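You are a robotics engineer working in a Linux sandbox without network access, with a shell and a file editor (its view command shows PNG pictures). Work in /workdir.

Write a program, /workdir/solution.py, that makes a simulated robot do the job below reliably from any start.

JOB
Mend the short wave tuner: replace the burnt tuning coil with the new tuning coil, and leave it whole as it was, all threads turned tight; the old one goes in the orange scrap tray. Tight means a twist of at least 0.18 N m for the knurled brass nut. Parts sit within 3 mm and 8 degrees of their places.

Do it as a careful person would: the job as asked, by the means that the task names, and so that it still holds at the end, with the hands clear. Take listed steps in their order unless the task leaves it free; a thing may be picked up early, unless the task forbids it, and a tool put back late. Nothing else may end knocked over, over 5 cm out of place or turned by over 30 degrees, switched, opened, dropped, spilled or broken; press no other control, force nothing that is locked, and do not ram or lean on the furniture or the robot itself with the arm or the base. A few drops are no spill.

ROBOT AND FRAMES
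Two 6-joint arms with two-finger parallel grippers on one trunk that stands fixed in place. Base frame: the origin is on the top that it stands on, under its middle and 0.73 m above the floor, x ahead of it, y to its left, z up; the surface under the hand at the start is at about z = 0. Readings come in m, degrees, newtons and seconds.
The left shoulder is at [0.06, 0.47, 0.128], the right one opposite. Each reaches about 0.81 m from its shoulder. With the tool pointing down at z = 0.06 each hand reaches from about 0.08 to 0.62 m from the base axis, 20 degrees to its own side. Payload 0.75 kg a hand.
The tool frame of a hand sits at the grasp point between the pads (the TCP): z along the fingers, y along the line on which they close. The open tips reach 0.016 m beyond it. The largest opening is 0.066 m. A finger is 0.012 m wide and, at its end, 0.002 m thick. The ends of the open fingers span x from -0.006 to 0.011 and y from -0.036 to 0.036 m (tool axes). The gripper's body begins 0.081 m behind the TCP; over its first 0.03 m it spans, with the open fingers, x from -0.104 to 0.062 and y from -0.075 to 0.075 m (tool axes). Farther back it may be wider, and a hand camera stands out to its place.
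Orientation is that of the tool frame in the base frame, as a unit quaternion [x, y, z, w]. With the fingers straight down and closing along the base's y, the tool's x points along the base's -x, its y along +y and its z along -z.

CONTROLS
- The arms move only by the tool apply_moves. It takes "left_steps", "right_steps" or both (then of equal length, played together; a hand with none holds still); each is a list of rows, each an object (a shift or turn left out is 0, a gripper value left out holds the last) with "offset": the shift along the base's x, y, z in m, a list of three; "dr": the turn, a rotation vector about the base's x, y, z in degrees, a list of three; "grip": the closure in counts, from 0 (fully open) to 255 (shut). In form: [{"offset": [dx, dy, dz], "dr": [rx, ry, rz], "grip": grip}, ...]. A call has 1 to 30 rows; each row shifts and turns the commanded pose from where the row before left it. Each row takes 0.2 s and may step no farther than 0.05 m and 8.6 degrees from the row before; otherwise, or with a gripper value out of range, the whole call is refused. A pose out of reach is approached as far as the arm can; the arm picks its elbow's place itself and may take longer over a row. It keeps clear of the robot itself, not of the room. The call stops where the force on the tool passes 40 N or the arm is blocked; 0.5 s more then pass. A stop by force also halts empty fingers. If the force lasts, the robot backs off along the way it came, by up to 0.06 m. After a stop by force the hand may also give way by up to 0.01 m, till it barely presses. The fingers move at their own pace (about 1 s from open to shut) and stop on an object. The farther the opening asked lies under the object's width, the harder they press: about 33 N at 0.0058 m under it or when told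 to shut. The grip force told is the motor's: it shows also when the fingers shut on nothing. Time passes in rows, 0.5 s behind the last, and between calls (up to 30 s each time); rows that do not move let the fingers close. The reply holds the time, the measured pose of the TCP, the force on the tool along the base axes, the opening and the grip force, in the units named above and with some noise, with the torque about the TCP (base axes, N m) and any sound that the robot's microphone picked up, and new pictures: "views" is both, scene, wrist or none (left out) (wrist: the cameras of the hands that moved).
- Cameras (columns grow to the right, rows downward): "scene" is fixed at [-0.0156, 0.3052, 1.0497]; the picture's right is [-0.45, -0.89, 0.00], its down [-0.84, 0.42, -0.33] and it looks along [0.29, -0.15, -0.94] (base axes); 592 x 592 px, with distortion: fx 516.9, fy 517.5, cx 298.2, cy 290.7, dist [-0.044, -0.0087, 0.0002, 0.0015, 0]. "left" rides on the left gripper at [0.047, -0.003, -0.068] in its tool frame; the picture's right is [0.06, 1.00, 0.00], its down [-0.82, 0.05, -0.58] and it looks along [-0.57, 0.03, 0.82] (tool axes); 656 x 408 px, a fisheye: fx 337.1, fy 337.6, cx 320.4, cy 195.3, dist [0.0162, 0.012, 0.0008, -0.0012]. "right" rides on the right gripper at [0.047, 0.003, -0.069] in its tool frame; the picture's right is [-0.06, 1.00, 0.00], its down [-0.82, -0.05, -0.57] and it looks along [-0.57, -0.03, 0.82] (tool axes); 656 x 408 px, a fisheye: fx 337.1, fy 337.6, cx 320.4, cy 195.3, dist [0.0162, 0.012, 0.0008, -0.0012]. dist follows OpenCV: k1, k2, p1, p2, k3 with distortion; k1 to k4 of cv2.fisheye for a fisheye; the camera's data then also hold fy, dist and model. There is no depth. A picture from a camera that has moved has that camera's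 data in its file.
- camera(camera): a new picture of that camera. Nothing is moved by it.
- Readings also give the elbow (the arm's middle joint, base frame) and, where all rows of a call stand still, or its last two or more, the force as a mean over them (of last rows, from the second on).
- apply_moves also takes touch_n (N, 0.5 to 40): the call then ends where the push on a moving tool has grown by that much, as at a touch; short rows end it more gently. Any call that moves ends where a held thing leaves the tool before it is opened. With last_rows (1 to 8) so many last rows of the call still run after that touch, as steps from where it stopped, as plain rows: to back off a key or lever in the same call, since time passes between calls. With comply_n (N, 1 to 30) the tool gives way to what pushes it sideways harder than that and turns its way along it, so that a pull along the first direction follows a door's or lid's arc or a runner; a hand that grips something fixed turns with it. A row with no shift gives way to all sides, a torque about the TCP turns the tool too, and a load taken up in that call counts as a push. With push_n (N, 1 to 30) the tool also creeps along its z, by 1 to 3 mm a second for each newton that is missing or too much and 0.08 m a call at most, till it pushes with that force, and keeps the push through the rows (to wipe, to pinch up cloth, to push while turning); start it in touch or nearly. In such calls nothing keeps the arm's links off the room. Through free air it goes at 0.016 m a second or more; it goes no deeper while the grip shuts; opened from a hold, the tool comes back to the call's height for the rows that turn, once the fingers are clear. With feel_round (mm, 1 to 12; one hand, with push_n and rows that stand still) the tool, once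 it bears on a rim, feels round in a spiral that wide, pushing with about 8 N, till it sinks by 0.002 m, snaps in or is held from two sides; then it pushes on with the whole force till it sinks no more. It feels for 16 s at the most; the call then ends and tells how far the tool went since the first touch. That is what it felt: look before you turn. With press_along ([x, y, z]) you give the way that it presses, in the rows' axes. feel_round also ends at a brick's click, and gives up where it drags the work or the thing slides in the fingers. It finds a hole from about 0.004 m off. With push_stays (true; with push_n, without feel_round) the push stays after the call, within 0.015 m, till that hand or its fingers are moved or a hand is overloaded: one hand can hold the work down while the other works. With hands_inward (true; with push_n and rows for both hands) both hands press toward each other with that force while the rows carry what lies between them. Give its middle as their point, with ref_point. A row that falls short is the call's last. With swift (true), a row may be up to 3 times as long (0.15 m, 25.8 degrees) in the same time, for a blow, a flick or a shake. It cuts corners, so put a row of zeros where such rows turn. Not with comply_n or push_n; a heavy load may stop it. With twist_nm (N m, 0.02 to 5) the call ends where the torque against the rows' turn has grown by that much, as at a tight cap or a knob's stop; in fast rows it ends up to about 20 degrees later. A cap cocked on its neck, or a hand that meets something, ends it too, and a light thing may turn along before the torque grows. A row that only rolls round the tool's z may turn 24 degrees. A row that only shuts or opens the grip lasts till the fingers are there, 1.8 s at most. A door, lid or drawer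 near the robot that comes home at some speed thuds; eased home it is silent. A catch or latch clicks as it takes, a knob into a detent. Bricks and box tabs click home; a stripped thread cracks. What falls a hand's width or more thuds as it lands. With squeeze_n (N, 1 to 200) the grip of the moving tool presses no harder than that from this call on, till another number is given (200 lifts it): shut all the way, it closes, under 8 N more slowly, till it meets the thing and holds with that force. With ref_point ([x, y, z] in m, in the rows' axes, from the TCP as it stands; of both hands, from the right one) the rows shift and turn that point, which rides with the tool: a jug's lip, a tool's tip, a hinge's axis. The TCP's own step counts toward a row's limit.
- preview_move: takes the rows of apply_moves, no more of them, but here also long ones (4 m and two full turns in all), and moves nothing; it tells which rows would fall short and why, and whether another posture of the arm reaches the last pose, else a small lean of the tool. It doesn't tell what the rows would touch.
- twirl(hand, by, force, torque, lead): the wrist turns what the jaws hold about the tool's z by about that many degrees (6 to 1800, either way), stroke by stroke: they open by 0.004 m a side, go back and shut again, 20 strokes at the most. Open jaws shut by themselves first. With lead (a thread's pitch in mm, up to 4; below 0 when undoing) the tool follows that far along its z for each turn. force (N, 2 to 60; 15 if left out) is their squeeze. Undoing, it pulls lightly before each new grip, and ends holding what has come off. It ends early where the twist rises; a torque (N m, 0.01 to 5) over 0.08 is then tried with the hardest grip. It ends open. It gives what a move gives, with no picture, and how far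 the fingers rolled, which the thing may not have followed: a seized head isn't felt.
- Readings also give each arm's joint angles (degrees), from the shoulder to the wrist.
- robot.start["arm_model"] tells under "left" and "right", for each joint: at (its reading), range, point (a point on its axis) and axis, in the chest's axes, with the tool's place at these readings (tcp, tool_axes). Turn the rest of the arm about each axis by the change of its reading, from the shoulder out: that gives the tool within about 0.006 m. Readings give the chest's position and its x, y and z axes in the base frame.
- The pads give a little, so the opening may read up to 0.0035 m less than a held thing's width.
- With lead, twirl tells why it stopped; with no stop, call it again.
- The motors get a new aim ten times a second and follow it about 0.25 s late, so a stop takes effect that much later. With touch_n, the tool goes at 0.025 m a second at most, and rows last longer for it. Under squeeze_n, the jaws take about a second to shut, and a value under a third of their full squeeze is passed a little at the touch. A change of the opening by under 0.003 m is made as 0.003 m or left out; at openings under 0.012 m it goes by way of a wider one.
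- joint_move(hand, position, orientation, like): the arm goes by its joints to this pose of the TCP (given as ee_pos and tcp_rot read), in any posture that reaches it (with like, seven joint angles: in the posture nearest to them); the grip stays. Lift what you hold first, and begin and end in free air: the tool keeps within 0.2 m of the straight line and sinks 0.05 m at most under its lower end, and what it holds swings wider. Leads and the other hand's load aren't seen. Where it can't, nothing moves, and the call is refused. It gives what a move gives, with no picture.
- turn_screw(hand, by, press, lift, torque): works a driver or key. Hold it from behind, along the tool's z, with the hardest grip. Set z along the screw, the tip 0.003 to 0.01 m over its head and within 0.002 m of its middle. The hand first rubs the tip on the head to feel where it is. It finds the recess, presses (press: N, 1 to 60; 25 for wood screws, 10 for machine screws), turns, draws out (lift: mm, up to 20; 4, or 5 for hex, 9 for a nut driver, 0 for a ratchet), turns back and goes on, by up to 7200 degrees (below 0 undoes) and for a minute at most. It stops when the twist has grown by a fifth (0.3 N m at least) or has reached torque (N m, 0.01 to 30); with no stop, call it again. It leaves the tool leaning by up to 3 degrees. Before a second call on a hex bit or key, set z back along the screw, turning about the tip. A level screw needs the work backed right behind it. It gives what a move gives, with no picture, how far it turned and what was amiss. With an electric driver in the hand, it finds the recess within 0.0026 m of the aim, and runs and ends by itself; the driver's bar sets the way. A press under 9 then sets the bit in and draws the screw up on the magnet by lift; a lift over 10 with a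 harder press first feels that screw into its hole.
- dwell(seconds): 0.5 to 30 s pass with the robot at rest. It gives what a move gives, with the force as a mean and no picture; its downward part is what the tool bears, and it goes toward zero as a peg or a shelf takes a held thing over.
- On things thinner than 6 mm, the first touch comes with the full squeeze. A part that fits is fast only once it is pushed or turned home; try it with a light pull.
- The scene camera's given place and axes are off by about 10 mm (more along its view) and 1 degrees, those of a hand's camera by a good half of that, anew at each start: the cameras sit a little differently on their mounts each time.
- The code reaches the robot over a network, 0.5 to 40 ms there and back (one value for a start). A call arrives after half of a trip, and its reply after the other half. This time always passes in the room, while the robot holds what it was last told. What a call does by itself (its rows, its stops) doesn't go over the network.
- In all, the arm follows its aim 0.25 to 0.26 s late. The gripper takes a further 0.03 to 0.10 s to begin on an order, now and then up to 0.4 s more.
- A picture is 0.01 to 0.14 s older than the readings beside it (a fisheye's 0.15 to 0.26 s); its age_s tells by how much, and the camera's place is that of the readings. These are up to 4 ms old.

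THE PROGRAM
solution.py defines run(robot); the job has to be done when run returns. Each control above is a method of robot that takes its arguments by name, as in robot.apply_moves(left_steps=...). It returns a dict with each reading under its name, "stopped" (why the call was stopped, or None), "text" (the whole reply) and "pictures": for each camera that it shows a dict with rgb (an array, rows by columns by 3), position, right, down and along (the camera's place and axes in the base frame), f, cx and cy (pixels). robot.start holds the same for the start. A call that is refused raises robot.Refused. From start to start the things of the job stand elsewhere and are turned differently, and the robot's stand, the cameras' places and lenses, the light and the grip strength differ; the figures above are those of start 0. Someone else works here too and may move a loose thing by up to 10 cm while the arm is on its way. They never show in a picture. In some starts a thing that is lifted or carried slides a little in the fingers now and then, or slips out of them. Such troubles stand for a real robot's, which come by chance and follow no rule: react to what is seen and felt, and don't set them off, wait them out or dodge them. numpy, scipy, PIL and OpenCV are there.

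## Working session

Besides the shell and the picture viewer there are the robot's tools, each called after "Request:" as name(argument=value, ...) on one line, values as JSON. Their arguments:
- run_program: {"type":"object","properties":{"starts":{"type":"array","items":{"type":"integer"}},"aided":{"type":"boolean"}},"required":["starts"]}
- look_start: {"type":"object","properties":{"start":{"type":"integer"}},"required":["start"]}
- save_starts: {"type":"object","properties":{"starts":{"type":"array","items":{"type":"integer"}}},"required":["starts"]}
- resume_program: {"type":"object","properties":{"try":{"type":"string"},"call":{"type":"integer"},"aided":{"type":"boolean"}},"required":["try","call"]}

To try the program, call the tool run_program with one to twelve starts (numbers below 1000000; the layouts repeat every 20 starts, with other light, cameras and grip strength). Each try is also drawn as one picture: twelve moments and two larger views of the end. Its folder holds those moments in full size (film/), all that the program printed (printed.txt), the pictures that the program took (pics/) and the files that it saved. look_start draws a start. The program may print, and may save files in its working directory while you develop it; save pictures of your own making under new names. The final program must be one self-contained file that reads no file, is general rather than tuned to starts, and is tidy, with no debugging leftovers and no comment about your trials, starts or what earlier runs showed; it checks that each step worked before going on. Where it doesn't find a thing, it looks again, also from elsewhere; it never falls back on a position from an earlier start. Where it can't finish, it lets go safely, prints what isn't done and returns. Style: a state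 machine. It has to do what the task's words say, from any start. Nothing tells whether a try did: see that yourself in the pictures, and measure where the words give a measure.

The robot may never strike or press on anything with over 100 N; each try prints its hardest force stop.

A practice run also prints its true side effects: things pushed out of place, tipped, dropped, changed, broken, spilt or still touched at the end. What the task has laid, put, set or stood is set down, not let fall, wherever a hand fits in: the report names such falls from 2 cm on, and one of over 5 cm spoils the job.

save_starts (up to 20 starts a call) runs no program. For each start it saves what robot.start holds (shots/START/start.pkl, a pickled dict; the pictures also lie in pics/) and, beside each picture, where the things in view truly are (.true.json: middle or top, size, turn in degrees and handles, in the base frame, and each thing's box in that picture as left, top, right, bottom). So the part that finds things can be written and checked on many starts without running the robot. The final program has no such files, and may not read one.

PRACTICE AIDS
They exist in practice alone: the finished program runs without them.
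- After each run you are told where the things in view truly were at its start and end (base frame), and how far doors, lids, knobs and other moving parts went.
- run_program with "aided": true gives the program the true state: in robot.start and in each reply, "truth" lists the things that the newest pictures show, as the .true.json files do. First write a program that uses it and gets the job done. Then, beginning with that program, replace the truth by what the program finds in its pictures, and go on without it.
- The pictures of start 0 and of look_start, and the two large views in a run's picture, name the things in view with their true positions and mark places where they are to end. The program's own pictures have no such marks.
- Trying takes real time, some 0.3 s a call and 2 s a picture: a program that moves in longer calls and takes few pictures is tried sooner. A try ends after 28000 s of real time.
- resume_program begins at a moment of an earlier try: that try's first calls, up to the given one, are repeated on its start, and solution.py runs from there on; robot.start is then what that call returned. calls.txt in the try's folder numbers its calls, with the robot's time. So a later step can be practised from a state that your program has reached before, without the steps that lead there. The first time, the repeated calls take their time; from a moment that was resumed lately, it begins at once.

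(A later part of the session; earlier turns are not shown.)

```bash
cd /workdir; wc -l dev/p*.py dev/debug.py
```

```text
  118 dev/p1_geometry.py
  309 dev/p2_arm.py
  278 dev/p3_vision.py
  238 dev/p4_things.py
   92 dev/p5_survey.py
   92 dev/p6_room.py
  203 dev/p7_bench.py
  292 dev/p8_hands.py
  350 dev/p9_job.py
   13 dev/plot.py
  108 dev/debug.py
 2093 total
```

```bash
cd /workdir/dev; cat p1_geometry.py p2_arm.py
```

```text
"""Mend the short wave tuner: change its burnt tuning coil for the new one.

The hand cameras measure everything against the tuner itself, which also tells
how far each arm truly is from its readings.  A state machine then takes off
the nut, the can and the burnt coil, and puts on the new coil, the can and the
nut.  Lengths are in metres, angles in radians unless a name says otherwise.
"""
from collections import namedtuple
from itertools import product

import cv2
import numpy as np
from scipy.linalg import block_diag
from scipy.ndimage import gaussian_filter1d
from scipy.spatial.distance import cdist
from scipy.spatial.transform import Rotation

MM = 0.001
DEG = np.pi / 180
X, Y, Z = np.eye(3)


class Trouble(Exception):
    """A step did not work out."""


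# ---------------------------------------------------------------- geometry

def turn(vector):
    return cv2.Rodrigues(np.asarray(vector, float))[0]


def turn_of(matrix):
    return Rotation.from_matrix(matrix).as_rotvec()


def norm(v):
    return np.linalg.norm(v, axis=-1)


def unit(v):
    return v / np.maximum(norm(v), 1e-12)[..., None]


def cross(a, b):
    return a[..., [1, 2, 0]] * b[..., [2, 0, 1]] - a[..., [2, 0, 1]] * b[..., [1, 2, 0]]


def heading(v):
    return np.arctan2(v[1], v[0])


def level(angle):
    return np.array([np.cos(angle), np.sin(angle), 0.0])


def wrap(angle, period=2 * np.pi):
    return (angle + period / 2) % period - period / 2


def swing(a, b):
    """The shortest turn that takes direction a to direction b."""
    axis = cross(a, b)
    return turn(unit(axis) * np.arctan2(norm(axis), a @ b))


class Pose:
    """A place and a turn; pose @ other chains poses or carries points."""

    def __init__(self, p=(0, 0, 0), R=np.eye(3)):
        self.p, self.R = np.array(p, float), R

    def __matmul__(self, other):
        if isinstance(other, Pose):
            return Pose(self.p + self.R @ other.p, self.R @ other.R)
        return np.asarray(other) @ self.R.T + self.p

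    def __add__(self, shift):
        return Pose(self.p + shift, self.R)

    def __sub__(self, shift):
        return Pose(self.p - shift, self.R)

    def change_from(self, other):
        return np.r_[self.p - other.p, turn_of(self.R @ other.R.T)]

    def moved(self, change):
        return Pose(self.p + change[:3], turn(change[3:]) @ self.R)

    def inv(self):
        return Pose(-self.R.T @ self.p, self.R.T)

    @property
    def axis(self):
        return self.R[:, 2]


def upright(p, yaw=0.0):
    return Pose(p, turn(Z * yaw))


def pointing(p, yaw, lean=0.0):
    """A tool pose, fingers down, whose camera looks to `yaw`; `lean` lifts the tips that way."""
    return Pose(p, turn(Z * yaw) @ turn(-Y * lean) @ np.diag([-1.0, 1.0, -1.0]))


def lever(arm):
    """How a small shift and turn about one point read at another point, `arm` away."""
    matrix = np.eye(6)
    matrix[:3, 3:] = cross(np.eye(3), arm).T
    return matrix


def spread(shift, angle):
    """Covariance of a pose from its standard deviations."""
    return np.diag(np.r_[np.broadcast_to(shift, 3), np.broadcast_to(angle, 3)] ** 2)


# ---------------------------------------------------------------- the arms

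JOINTS = [0, 1, 3, 4, 5, 6]
SHOULDER, WRIST, ALL_JOINTS = 1, [3, 4, 5], [0, 1, 2, 3, 4, 5]
OPENING, LIGHT_PUSH, LIGHT_PULL = 0.066, 4.5, 7.0
STIFFNESS = np.array([43.0, 265.0, 227.0, 10.0, 37.0, 10.4])
FRICTION_BAND = np.array([0.27, 0.6, 0.45, 0.15, 0.18, 0.35]) * DEG
# Joint zeros, shift of the arm's foot, give of shoulder and elbow, camera shift and turn.
ERROR_SIZES = np.r_[np.array([1.2, 1.0, 1.2, 3.0, 2.0, 3.0]) * DEG, [4 * MM] * 3, [0.005] * 2,
                    4 * MM, 4 * MM, 7 * MM, [0.4 * DEG] * 3]


class Arm:
    """Kinematics of one arm, with the errors of its readings as far as they are known.

    `q` holds the joint readings and `aim` the commanded joints.  They differ by
    the arm's droop and by a slack that friction keeps within `band` of `bias`.
    """

    def __init__(self, name, start):
        model, chest = start["arm_model"][name], np.array(start["chest position"])
        self.name = name
        self.zero = np.array(model["at"])[JOINTS] * DEG
        self.limits = np.array(model["range"])[JOINTS] * DEG
        self.points = np.array(model["point"])[JOINTS] + chest
        self.axes = unit(np.array(model["axis"])[JOINTS])
        self.tcp = Pose(model["tcp"] + chest, Rotation.from_matrix(np.transpose(model["tool_axes"])).as_matrix())
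        self.shoulder = self.points[1]
        self.side = np.sign(self.shoulder[1])
        self.clockwise = np.sign(self.axes[5] @ self.tcp.axis)
        self.errors = np.zeros(len(ERROR_SIZES))
        self.bias, self.band = np.zeros(6), FRICTION_BAND.copy()
        self.held, self.knows_aim = None, True
        self.read(start)
        self.given_mount = self.chain(self.q)[0].inv() @ camera_pose(start["pictures"][name])
        self.aim = self.q + self.droop(self.q)
        aimed, _, axes = self.chain(self.aim)
        off_plumb = pointing(aimed.p, 0.0).change_from(aimed)[3:]
        if norm(off_plumb) < 2 * DEG:
            self.aim += self.band * (np.linalg.pinv(axes.T * self.band) @ off_plumb)

    @property
    def rolled(self):
        return self.clockwise * self.q[5]

    def spans(self, part):
        return abs(self.width - 2 * part.radius + 1 * MM) < 4 * MM

    def read(self, reply):
        key = self.name + "_"
        pose = Pose(reply[key + "ee_pos"], Rotation.from_quat(reply[key + "tcp_rot"]).as_matrix())
        coarse = np.array(reply[key + "joint angles"])[JOINTS] * DEG
        at, joints, axes = self.chain(coarse)
        weights = np.r_[[1 / (0.1 * MM)] * 3, [1 / (0.05 * DEG)] * 3]
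        rows = self.jacobian(at.p, joints, axes) * weights[:, None]
        self.q = coarse + np.linalg.solve(rows.T @ rows + np.eye(6) / (0.04 * DEG) ** 2,
                                          rows.T @ (weights * pose.change_from(at)))
        self.width = reply[key + "gripper_width"]
        wrench, by_shoulder = np.r_[reply[key + "wrist_force"], reply[key + "ft_torque"]], rows[:, SHOULDER] / weights
        self.upthrust = wrench @ by_shoulder / by_shoulder[2]
        self.twist = -wrench[3:] @ pose.axis

    def chain(self, q):
        """The tool's pose as read at joint angles q, with each joint's place and axis."""
        R, t, joints, axes = np.eye(3), np.zeros(3), [], []
        for point, axis, angle in zip(self.points, self.axes, q - self.zero):
            joints.append(R @ point + t)
            axes.append(R @ axis)
            R = R @ turn(axis * angle)
            t = joints[-1] - R @ point
        return Pose(t, R) @ self.tcp, np.array(joints), np.array(axes)

    @staticmethod
    def jacobian(point, joints, axes):
        return np.vstack([cross(axes, point - joints).T, axes.T])

    def true_chain(self, q):
        angles = q + self.errors[:6]
        angles[1:3] += self.errors[9:11] * (q - self.zero)[1:3]
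        pose, joints, axes = self.chain(angles)
        return pose + self.errors[6:9], joints + self.errors[6:9], axes

    @property
    def tool(self):
        return self.true_chain(self.q)[0]

    @property
    def mount(self):
        return self.given_mount.moved(self.errors[11:])

    @property
    def slack(self):
        return self.aim - self.q - self.droop(self.q) - self.bias

    def droop(self, q):
        """How far the command has to lead the joints to carry the arm's own weight."""
        tool, joints, axes = self.chain(q)
        torques = np.zeros(6)
        for count, point, weight in ((2, joints[2], 8.2), (3, joints[4], 6.5), (6, tool @ (-0.1 * Z), 1.2)):
            torques[:count] += weight * cross(axes, point - joints)[:count, 2]
        return torques / STIFFNESS

    def strain(self, force, point=np.zeros(3)):
        """How far the command has to lead the joints for the tool's `point` to exert `force`."""
        tool, joints, axes = self.chain(self.q)
        return self.jacobian(tool @ point, joints, axes)[:3].T @ force / STIFFNESS

    def learn(self, way):
        """Takes the friction's bias and band from the end of a free move, in which the joints last went `way`."""
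        surprise = np.clip(self.slack - way * self.band, -0.6 * DEG, 0.6 * DEG) * np.abs(way)
        self.bias = self.bias + 0.35 * surprise
        self.band = np.clip(self.band + 0.15 * way * surprise, 0.5 * FRICTION_BAND, 2.5 * FRICTION_BAND)

    def sensitivity(self, q, point):
        """How each error moves a pose at `point` that rides with the camera."""
        tool, joints, axes = self.true_chain(q)
        by_joint = self.jacobian(point, joints, axes)
        by_mount = lever(point - tool @ self.mount.p) @ np.kron(np.eye(2), tool.R)
        return np.hstack([by_joint, np.eye(6)[:, :3], (by_joint * (q - self.zero))[:, 1:3], by_mount])

    def solve(self, pose, seed, chain=None):
        """Joint readings near `seed` that truly put the tool at `pose`, or None."""
        q = seed.copy()
        for _ in range(15):
            at, joints, axes = (chain or self.true_chain)(q)
            miss = pose.change_from(at)
            if np.abs(miss).max() < 2e-5:
                return q
            rows = self.jacobian(at.p, joints, axes)
            step = np.linalg.solve(rows.T @ rows + 1e-5 * np.eye(6), rows.T @ miss)
            q += step * min(1, 0.5 / np.abs(step).max())
        return None

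    def posture(self, pose):
        """Joint readings for `pose` with the elbow up and a positive wrist bend, or None."""
        wrist = pose @ (self.tcp.inv() @ self.points[4])
        if norm(wrist - self.shoulder) > norm(np.diff(self.points[[1, 2, 4]], axis=0)).sum() - 2 * MM:
            return None
        swung = wrap(heading(wrist - self.shoulder) - heading(self.points[4] - self.shoulder))
        q = np.array([self.zero[0] + swung * self.axes[0, 2], 0, 90 * DEG, 0, 90 * DEG, 0])
        for _ in range(5):
            _, joints, axes = self.true_chain(q)
            step = np.linalg.lstsq(self.jacobian(joints[4], joints, axes)[:3, :3], wrist - joints[4], rcond=None)[0]
            q[:3] += step * min(1, 0.6 / max(np.abs(step).max(), 1e-9))
        at, _, axes = self.true_chain(q)
        q[3] = np.arctan2(cross(at.axis, pose.axis) @ axes[3], at.axis @ pose.axis)
        q[4] = np.arccos(np.clip(axes[3] @ pose.axis, -1, 1))
        at, _, axes = self.true_chain(q)
        q[5] = turn_of(swing(pose.axis, at.axis) @ pose.R @ at.R.T) @ axes[5]
        q = self.solve(pose, q)
        if q is not None:
            q[[3, 5]] = wrap(q[[3, 5]])
        return q

    def postures(self, poses):
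        """Postures for a row of nearby poses, up to the first that is out of reach."""
        found = [self.posture(poses[0])]
        for pose in poses[1:]:
            if self.ease(found[-1]) > 0:
                found.append(self.solve(pose, found[-1]))
        return found

    def ease(self, q):
        """How far posture q is from joint limits, a stretched elbow and a straight wrist."""
        if q is None:
            return -np.inf
        return min((q - self.limits[:, 0]).min(), (self.limits[:, 1] - q).min(),
                   (q[2] - 12 * DEG) / 2, q[4] - 10 * DEG, 130 * DEG - abs(q[3]))

    def line(self, goal, q):
        """Postures along the straight line from posture q to the true pose `goal`, or None."""
        here = self.true_chain(q)[0]
        change = goal.change_from(here)
        count = int(max(norm(change[:3]) / 0.012, norm(change[3:]) / (5 * DEG))) + 1
        path = []
        for k in range(1, count + 1):
            q = self.solve(here.moved(change * k / count), q)
            if q is None or (q < self.limits[:, 0]).any() or (q > self.limits[:, 1]).any():
                return None
            path.append(q)
        return path


class Robot:
    """The robot's calls, with moves in true places and the joints' friction allowed for."""

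    def __init__(self, link):
        self.link = link
        self.left, self.right = Arm("left", link.start), Arm("right", link.start)
        self.arms = (self.left, self.right)
        self.at_rest, self.heard = True, ""

    def other(self, arm):
        return self.right if arm is self.left else self.left

    def call(self, name, **arguments):
        reply = getattr(self.link, name)(**arguments)
        if "left_ee_pos" in reply:
            for arm in self.arms:
                arm.read(reply)
        self.at_rest, self.heard = name in ("dwell", "camera"), str(reply.get("heard"))
        return reply

    def picture(self, arm):
        if not self.at_rest:
            self.call("dwell", seconds=0.6)
        return self.call("camera", camera=arm.name)["pictures"][arm.name]

    def grip(self, arm, width, squeeze=200):
        counts = int(round(255 * (1 - np.clip(width / OPENING, 0, 1))))
        self.call("apply_moves", **{arm.name + "_steps": [{"grip": counts}]}, squeeze_n=squeeze)

    def command(self, arm, aims):
        """Plays one row for each commanded posture; tells whether all of them ran."""
        poses = [arm.chain(q)[0] for q in [arm.aim] + list(aims)]
        rows = [b.change_from(a) for a, b in zip(poses, poses[1:])]
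        steps = [{"offset": row[:3].tolist(), "dr": (row[3:] / DEG).tolist()} for row in rows]
        for first in range(0, len(steps), 30):
            reply = self.call("apply_moves", **{arm.name + "_steps": steps[first:first + 30]})
            if reply["stopped"] or "out of reach" in reply["text"]:
                arm.aim, arm.knows_aim = arm.q + 0.7 * arm.droop(arm.q), False
                return False
        arm.aim = aims[-1]
        return True

    def reset_aim(self, arm):
        """Makes the commanded pose exactly what it is taken to be, which a stop leaves in doubt."""
        pose, arm.knows_aim = arm.chain(arm.aim)[0], True
        self.call("joint_move", hand=arm.name, position=pose.p.tolist(), like=np.insert(arm.aim / DEG, 2, 0).tolist(),
                  orientation=Rotation.from_matrix(pose.R).as_quat().tolist())

    def shift_aim(self, arm, change, rows):
        return self.command(arm, np.linspace(arm.aim, arm.aim + change, rows + 1)[1:])

    def follow(self, arm, path, pace=0.03, free=True):
        """Goes through the postures of `path`, at about `pace` metres a row."""
        slack, aims = arm.slack, [arm.aim]
        for last, q in zip([arm.q] + list(path), path):
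            way = np.sign(q - last) * (np.abs(q - last) > 0.02 * DEG)
            slack = np.where(way, way * arm.band, np.clip(slack, -arm.band / 2, arm.band / 2))
            aims.append(q + arm.droop(q) + arm.bias + slack)
        aims = np.array(aims)
        poses = [arm.chain(q)[0] for q in aims]
        changes = np.array([b.change_from(a) for a, b in zip(poses, poses[1:])])
        costs = np.max([norm(changes[:, :3]) / pace, norm(changes[:, 3:]) / min(7 * DEG, 5 * pace),
                        np.abs(np.diff(aims, axis=0)).max(1) / (7 * DEG)], axis=0)
        marks = np.r_[0, np.cumsum(costs + 1e-9)]
        speeds = np.r_[0.5, np.ones(int(np.ceil(marks[-1]))), 0.4]
        stops = np.cumsum(speeds) / speeds.sum() * marks[-1]
        done = self.command(arm, np.transpose([np.interp(stops, marks, column) for column in aims.T]))
        if done and free:
            arm.learn(way)
        return done

    def go(self, arm, goal, pace=0.02, free=True):
        path = arm.line(goal, arm.q)
        if path is None or not self.follow(arm, path, pace, free):
            raise Trouble(f"the {arm.name} hand did not get where it had to go")

    def settle(self, arm, goal, across=0.7 * MM, height=1 * MM, angle=1 * DEG, point=np.zeros(3), tries=10):
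        """Corrects the pose at the tool's `point`, by the light wrist joints where they suffice."""
        tolerance = np.array([across, across, height, angle, angle, angle])
        for attempt in range(tries + 1):
            tool, joints, axes = arm.true_chain(arm.q)
            miss = np.r_[goal @ point - tool @ point, goal.change_from(tool)[3:]] / tolerance
            if max(norm(miss[:2]), np.abs(miss[2:]).max()) < 1:
                return True
            if attempt == tries:
                return False
            rows = arm.jacobian(tool @ point, joints, axes) / tolerance[:, None]
            for chosen in (WRIST, [0] + WRIST, [0, 2] + WRIST, ALL_JOINTS):
                step = np.zeros(6)
                step[chosen] = np.linalg.lstsq(rows[:, chosen], miss, rcond=None)[0]
                if np.abs(miss - rows @ step).max() < 0.75:
                    break
            self.follow(arm, [arm.q + step])

    def exert(self, arm, force, point=np.zeros(3), rows=4):
        """Leans the command so that the tool, where it is, exerts about `force`."""
        strain = arm.strain(force, point)
        friction = arm.band * np.clip(strain / (0.3 * arm.band), -1, 1)
        return self.shift_aim(arm, strain + friction - arm.slack, rows)

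    def feel(self, arm, rise, point=np.zeros(3)):
        """Lightly raises or lowers the tool's `point`; tells whether nothing held it back.

        Only the shoulder moves, so that no sticking joint can send the point astray.
        """
        way, goal, moved = np.sign(rise), (arm.tool @ point)[2] + rise, np.inf
        for _ in range(8 + int(abs(rise) / (2 * MM))):
            tool, joints, axes = arm.true_chain(arm.q)
            left = way * (goal - (tool @ point)[2])
            rate = way * arm.jacobian(tool @ point, joints, axes)[2, SHOULDER]
            lead = np.sign(rate) * arm.slack[SHOULDER] - arm.band[SHOULDER]
            if left < 0.7 * MM:
                return True
            if moved < 1 * MM and not -LIGHT_PULL < arm.upthrust < LIGHT_PUSH and way * arm.upthrust < 0:
                break
            step = min(left + 0.5 * MM, 2 * MM) / rate + np.sign(rate) * max(0, -lead) * 0.7
            if not self.shift_aim(arm, np.eye(6)[SHOULDER] * step, 3):
                break
            moved = norm(arm.tool @ point - tool @ point)
        return False

    def roll(self, arm, angle, step=20 * DEG):
        """Turns the tool clockwise about its own axis, by the last joint alone."""
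        return self.shift_aim(arm, np.eye(6)[5] * arm.clockwise * angle, int(abs(angle) / step) + 1)
```

```bash
cd /workdir/dev; cat p7_bench.py p6_room.py
```

```text
# ---------------------------------------------------------------- the bench

Hold = namedtuple("Hold", "part grasp")


def load_pose(arm):
    return arm.tool @ arm.held.grasp.inv()


def convincing(found):
    return found.found >= 28 and found.share > 0.5


def plausible(found):
    return found.found >= 22 and found.share > 0.4


def likelier(expected, other):
    """The fit at the expected place, unless the other is clearly better."""
    return other if other.share > expected.share + 0.1 and other.found > expected.found else expected


class Bench:
    """What is known of the things on the board, and how pictures keep it up to date."""

    def __init__(self, robot):
        self.survey = Survey(robot)
        self.on_rod = {part: part.home for part in (BURNT, CAN, NUT)}
        self.places, self.gains = {}, {}
        self.board = np.array([[np.inf, np.inf], [-np.inf, -np.inf]])

    @property
    def tuner(self):
        return self.survey.tuner

    def pose_of(self, thing):
        return self.tuner + Z * self.on_rod[thing] if thing in self.on_rod else self.places.get(thing)

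    def is_on_rod(self, pose):
        return norm((pose.p - self.tuner.p)[:2]) < 9 * MM and pose.axis[2] > 0.9

    def is_home(self, part, within=1.5 * MM):
        return abs(self.on_rod.get(part, np.inf) - part.home) < within

    def lies_on(self, part, block):
        """Whether the middle of a loose part is over the tuner or the tray."""
        pose = self.tuner if block is TUNER else self.places.get(block)
        if part not in self.places or pose is None:
            return False
        middle = pose.inv() @ (self.places[part] @ (-Z * part.length / 2))
        return bool(((middle > block.low) & (middle < block.high))[:2].all())

    def forget(self, thing):
        self.on_rod.pop(thing, None)
        self.places.pop(thing, None)

    def note(self, thing, pose):
        self.forget(thing)
        if isinstance(thing, Part) and self.is_on_rod(pose):
            self.on_rod[thing] = max(pose.p[2], thing.home)
        elif isinstance(thing, Part):
            self.places[thing] = pose + Z * max(0, BOARD_TOP - thing.surface(pose)[:, 2].min())
        else:
            self.places[thing] = upright(pose.p * [1, 1, 0], heading(pose.R[:, 0]))

    def solids(self, without=None):
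        """All that a hand must not touch; the things behind the board count as a stepped wall."""
        far = np.clip(self.board[1, 0], 0.45, 0.8)
        solids = [Box(Pose(), -np.ones(3), np.array([1, 1, BOARD_TOP])), Cylinder(Pose(), 0.08, 0, 1),
                  Box(Pose(X * far), np.array([0, -1, 0]), np.array([1, 1, 0.15])),
                  Box(Pose(X * far), np.array([0.07, -1, 0]), np.array([1, 1, 0.28]))]
        if self.survey.knows_tuner:
            solids += [TUNER.solid(self.tuner), Box(self.tuner, *CAPACITOR), Cylinder(self.tuner, ROD_RADIUS, 0, ROD_TOP)]
        for thing in [*self.on_rod, *self.places]:
            if thing is TRAY:
                for low, high in zip(TRAY.low + [[0, 0, 0], [0, 0, 0], [0, 0, 0], [0.096, 0, 0], [0, 0.126, 0]],
                                     TRAY.high - [[0, 0, 0.026], [0.096, 0, 0], [0, 0.126, 0], [0, 0, 0], [0, 0, 0]]):
                    solids.append(Box(self.places[TRAY], low, high))
            elif thing is not without:
                solids.append(thing.solid(self.pose_of(thing)))
        return solids

    def tuner_outline(self, eye):
        edges, top = TUNER.outline(eye), max([0.07, *self.on_rod.values()])
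        if top < ROD_TOP - 6 * MM:
            return edges + rod_outline(eye, top + 2 * MM)
        if self.is_home(CAN):
            edges.append(ring(CAN.radius, CAN.home, pale_edge))
        if self.is_home(NUT, 0.7 * MM):
            edges.append(half_ring(eye, NUT.radius, NUT.home, ends(is_brass), False, 40))
        return edges

    def view(self, picture, arm):
        view = View(picture, arm, self.gains.get(arm))
        self.gains[arm] = view.gain
        self.survey.drift(view)
        return view

    def see_tuner(self, view):
        """Looks for the tuner where it was, then allows for a nudge, then searches the view."""
        survey = self.survey
        if survey.knows_tuner:
            if survey.see_tuner(view, self.tuner_outline):
                return True
            survey.loosen(6 * MM, 3 * DEG)
            if survey.see_tuner(view, self.tuner_outline):
                return True
        return survey.find_tuner(view, self.tuner_outline)

    def see_board(self, view):
        mask = (is_board(cv2.blur(view.image, (5, 5))) & (view.hidden == 0)).astype(np.uint8)
        count, labels, stats, _ = cv2.connectedComponentsWithStats(cv2.erode(mask, np.ones((3, 3), np.uint8)))
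        if count > 1 and stats[1:, 4].max() > 12000:
            pixels = np.argwhere(labels == 1 + stats[1:, 4].argmax())[::11, ::-1].astype(float)
            points = view.at_height(pixels, BOARD_TOP)
            near = points[norm(points - view.pose.p) < 1.8 * view.pose.p[2], :2]
            if len(near) > 100:
                low, high = np.percentile(near, [0.3, 99.7], axis=0)
                self.board = np.array([np.minimum(self.board[0], low), np.maximum(self.board[1], high)])

    def see_hold(self, view):
        """Measures how the held part sits between the fingers, in which it may have slid or swung."""
        part, grasp = view.arm.held
        grip = grasp.inv() @ (-Z * part.grip_depth)
        to_base = np.kron(np.eye(2), view.tool.R) @ lever(grasp.inv().p - grip)
        doubt = to_base @ spread(np.array([2, 0.7, 2]) * MM, np.array([0.8, 4, 0.8]) * DEG) @ to_base.T
        found = fit(view, part.outline, load_pose(view.arm), doubt, 12)
        if found.share < 0.7:
            guesses = [view.tool @ Pose(grip, turn(Y * angle)) @ Pose(-grip) @ grasp.inv()
                       for angle in np.arange(-56, 57, 8) * DEG]
            shifts = grid(view.tool.R[:, 0] * 2.5 * MM, view.tool.axis * 2.5 * MM, int(part.length / (8 * MM)) + 2)
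            found = likelier(found, best_fit(view, part.outline, guesses, shifts, 2.5 * MM, doubt))
        if plausible(found):
            view.arm.held = Hold(part, found.pose.inv() @ view.tool)
        view.cover(part.surface(load_pose(view.arm)))
        return plausible(found)

    def fit_on_rod(self, view, part):
        doubt = self.survey.doubt(view, self.pose_of(part).p) + spread([0.4 * MM, 0.4 * MM, 3 * MM], 1 * DEG)
        heights = np.arange(part.home, ROD_TOP + part.mouth + 2 * MM, 2 * MM)
        return best_fit(view, part.outline, [self.tuner + Z * z for z in heights], np.zeros((1, 3)), 2 * MM, doubt, 3)

    def fit_in_place(self, view, thing):
        pose = self.places[thing]
        found = fit(view, thing.outline, pose, thing.doubt, view.reach(pose.p, spread(2 * MM, 0)))
        if found.share > 0.7:
            return found
        guesses = [pose, pose @ Pose(-Z * NEW.height, turn(Y * np.pi))] if thing is NEW else [pose]
        return likelier(found, search(view, thing, thing.outline, guesses, thing.doubt))

    def see(self, view, thing):
        """The thing's pose as this view shows it, at its known place or else within a push of it; or None."""
        found = (self.fit_on_rod(view, thing) if thing in self.on_rod
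                 else self.fit_in_place(view, thing) if thing in self.places else NO_FIT)
        if not convincing(found):
            guesses = [guess for guess in self.guesses(view, thing) if self.may_be_at(thing, guess.p)]
            other = search(view, thing, thing.outline, guesses, thing.doubt) if guesses else NO_FIT
            found = likelier(found, other) if convincing(other) else found
        if not plausible(found):
            return None
        self.note(thing, found.pose)
        return self.places.get(thing, found.pose)

    def refresh(self, view, without=None):
        """Looks again at the loose things whose places are in the view."""
        for thing, pose in list(self.places.items()):
            if thing is not without and norm(pose.p - view.pose.p) < 0.4 and view.shows(view.project(pose.p), thing is not TRAY):
                self.see(view, thing)

    def guesses(self, view, thing):
        """Poses on the board, on the tuner's deck and on the rod that would suit the view."""
        for pixel in patches(view, thing):
            yield from thing.rests(view, pixel, BOARD_TOP)
            if isinstance(thing, Part):
                on_deck = thing.rests(view, pixel, DECK)
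                yield from (pose for pose in on_deck
                            if distance(TUNER.solid(self.tuner), pose.p[None] * [1, 1, 0] + Z * DECK)[0] < thing.length / 2)
        if isinstance(thing, Part):
            yield from (self.tuner + Z * z for z in np.arange(thing.home, ROD_TOP + thing.mouth + 2 * MM, 5 * MM))

    def may_be_at(self, thing, place):
        known = self.pose_of(thing)
        if known is not None and norm((place - known.p)[:2]) > 0.16:
            return False
        return bool(((place[:2] > self.board[0] - [0.1, 0.1]) & (place[:2] < self.board[1] + [0, 0.1])).all())

    def free_spots(self, part):
        """Places on the board near the tuner where a part would be out of the way, the best first."""
        spots = self.tuner @ np.c_[PARKING[part], np.zeros(len(PARKING[part]))] + Z * BOARD_TOP
        room = max(part.radius, part.length / 2)
        inside = ((spots[:, :2] > self.board[0] + room) & (spots[:, :2] < self.board[1] - room)).all(1)
        gaps = np.min([distance(solid, spots + Z * 8 * MM) for solid in self.solids(part)[1:]], axis=0)
        return spots[inside & (gaps > room + 0.018)]


# Places to put parts aside, in the tuner's frame.
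PARKING = {NUT: [(-0.105, 0.0), (-0.105, 0.06), (-0.105, -0.06), (-0.03, -0.11), (0.11, 0.04), (0.0, 0.19), (-0.08, 0.19)],
           CAN: [(0.115, -0.10), (0.12, -0.03), (0.12, 0.06), (0.12, -0.17), (0.0, -0.115), (0.11, 0.18), (-0.1, -0.11)],
           NEW: [(-0.06, 0.22), (0.0, 0.2), (-0.08, 0.3), (0.08, 0.22), (0.0, 0.36), (0.09, 0.32), (-0.11, 0.12),
                 (-0.03, -0.115)]}
PARKING[BURNT] = PARKING[NEW][::-1]


# ---------------------------------------------------------------- free space

# Spheres (x, y, z, radius) that cover a finger, y counted from its pad, and the rest of a hand.
FINGER_SPHERES = np.array([[1, 1.5, 14, 3], [6, 1.5, 14, 3], [-1, 3, 6, 4], [6, 3, 6, 4], [-3, 4, -3, 5], [7, 4, -3, 5],
                           [-8, 8, -18, 9], [9, 8, -18, 9], [-12, 15, -42, 15], [15, 15, -42, 15],
                           [0, 20, -68, 22]]) * MM
HAND_SPHERES = np.array([[0, -58, -95, 23], [0, -29, -95, 24], [0, 0, -95, 24], [0, 29, -95, 24], [0, 58, -95, 23],
                         [51, 0, -75, 18], [32, 0, -100, 20], [-58, 0, -120, 27], [-88, 8, -120, 27],
                         [-88, -8, -120, 27], [0, 0, -135, 40], [0, 0, -200, 40]]) * MM

Box = namedtuple("Box", "pose low high")
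Cylinder = namedtuple("Cylinder", "pose radius low high")


def distance(solid, points):
    """How far the points are outside a box or cylinder; negative inside."""
    local = (points - solid.pose.p) @ solid.pose.R
    if isinstance(solid, Box):
        beyond = np.maximum(solid.low - local, local - solid.high)
    else:
        beyond = np.stack([norm(local[:, :2]) - solid.radius,
                           np.maximum(solid.low - local[:, 2], local[:, 2] - solid.high)], 1)
    return norm(np.maximum(beyond, 0)) + np.minimum(beyond.max(1), 0)


def finger_spheres(width):
    finger = FINGER_SPHERES + [0, width / 2, 0, 0]
    return np.vstack([finger, finger * [1, -1, 1, 1]])


def hand_spheres(arm):
    """Spheres that cover the hand as it is now, and what it holds."""
    load = arm.held.part.surface(arm.held.grasp.inv()) if arm.held else np.zeros((0, 3))
    return np.vstack([finger_spheres(arm.width), HAND_SPHERES, np.c_[load, np.zeros(len(load))]])


def cloud(arm, postures, spheres):
    """The hand's spheres and the forearm's, in the base frame, at all the postures."""
    rows = []
    for q in postures:
        tool, joints, _ = arm.true_chain(q)
        rows += [np.c_[tool @ spheres[:, :3], spheres[:, 3]], np.c_[np.linspace(joints[4], joints[2], 6)[1:], [0.04] * 5]]
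    return np.vstack(rows)


def hand_cloud(arm, poses, width):
    return cloud(arm, arm.postures(poses), np.vstack([finger_spheres(width), HAND_SPHERES]))


def cloud_gap(one, other):
    return (cdist(one[:, :3], other[:, :3]) - one[:, 3:] - other[:, 3]).min()


def clearance(arm, postures, spheres, solids, other=None):
    """The least gap, over the postures, between the arm and the solids or the other arm."""
    swept = cloud(arm, postures, spheres)
    gaps = [(distance(solid, swept[:, :3]) - swept[:, 3]).min() for solid in solids]
    if other is not None:
        gaps.append(cloud_gap(swept, cloud(other, [other.q], hand_spheres(other))) - 0.012)
    return min(gaps)


def route(arm, goal, solids, other, margin=0.015):
    """Postures that lead to posture `goal` over all solids, lifted no higher than needed; or None."""
    spheres = hand_spheres(arm)
    ends = clearance(arm, [arm.q, goal], spheres, solids, other)
    lift = np.array([0, -1, 0, 0, 0.7, 0]) * DEG
    for first, second in sorted(product((0, 5, 11, 19, 30), repeat=2), key=sum):
        corners = [arm.q, arm.q + first * lift, goal + second * lift, goal]
        path = [q for a, b in zip(corners, corners[1:]) if (a != b).any()
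                for q in np.linspace(a, b, 2 + int(np.abs((b - a) * [2, 2, 1.5, 1, 1, 0.5]).max() / (4 * DEG)))[1:]]
        path = np.clip(path or [goal], *arm.limits.T)
        if clearance(arm, path, spheres, solids, other) >= min(margin, ends - 1 * MM):
            return list(path)
    return None


def strain_of(arm, poses, width, solids):
    """How awkward a row of nearby tool poses is for the arm; infinite if it is impossible."""
    if poses[0].axis[2] > -0.42:
        return np.inf
    postures = arm.postures(poses)
    ease = min(arm.ease(q) for q in postures)
    if ease < 1 * DEG:
        return np.inf
    finger_gap, hand_gap = (clearance(arm, postures, spheres, solids) for spheres in (finger_spheres(width), HAND_SPHERES))
    if finger_gap < 0.7 * MM or hand_gap < 4 * MM:
        return np.inf
    lacks = np.maximum([(14 * DEG - ease) / (8 * DEG), (20 * MM - hand_gap) / (12 * MM), (3 * MM - finger_gap) / (2 * MM)], 0)
    return lacks @ lacks + 0.3 * (postures[0][5] / np.pi) ** 2 + 0.15 * postures[0][3] ** 2
```

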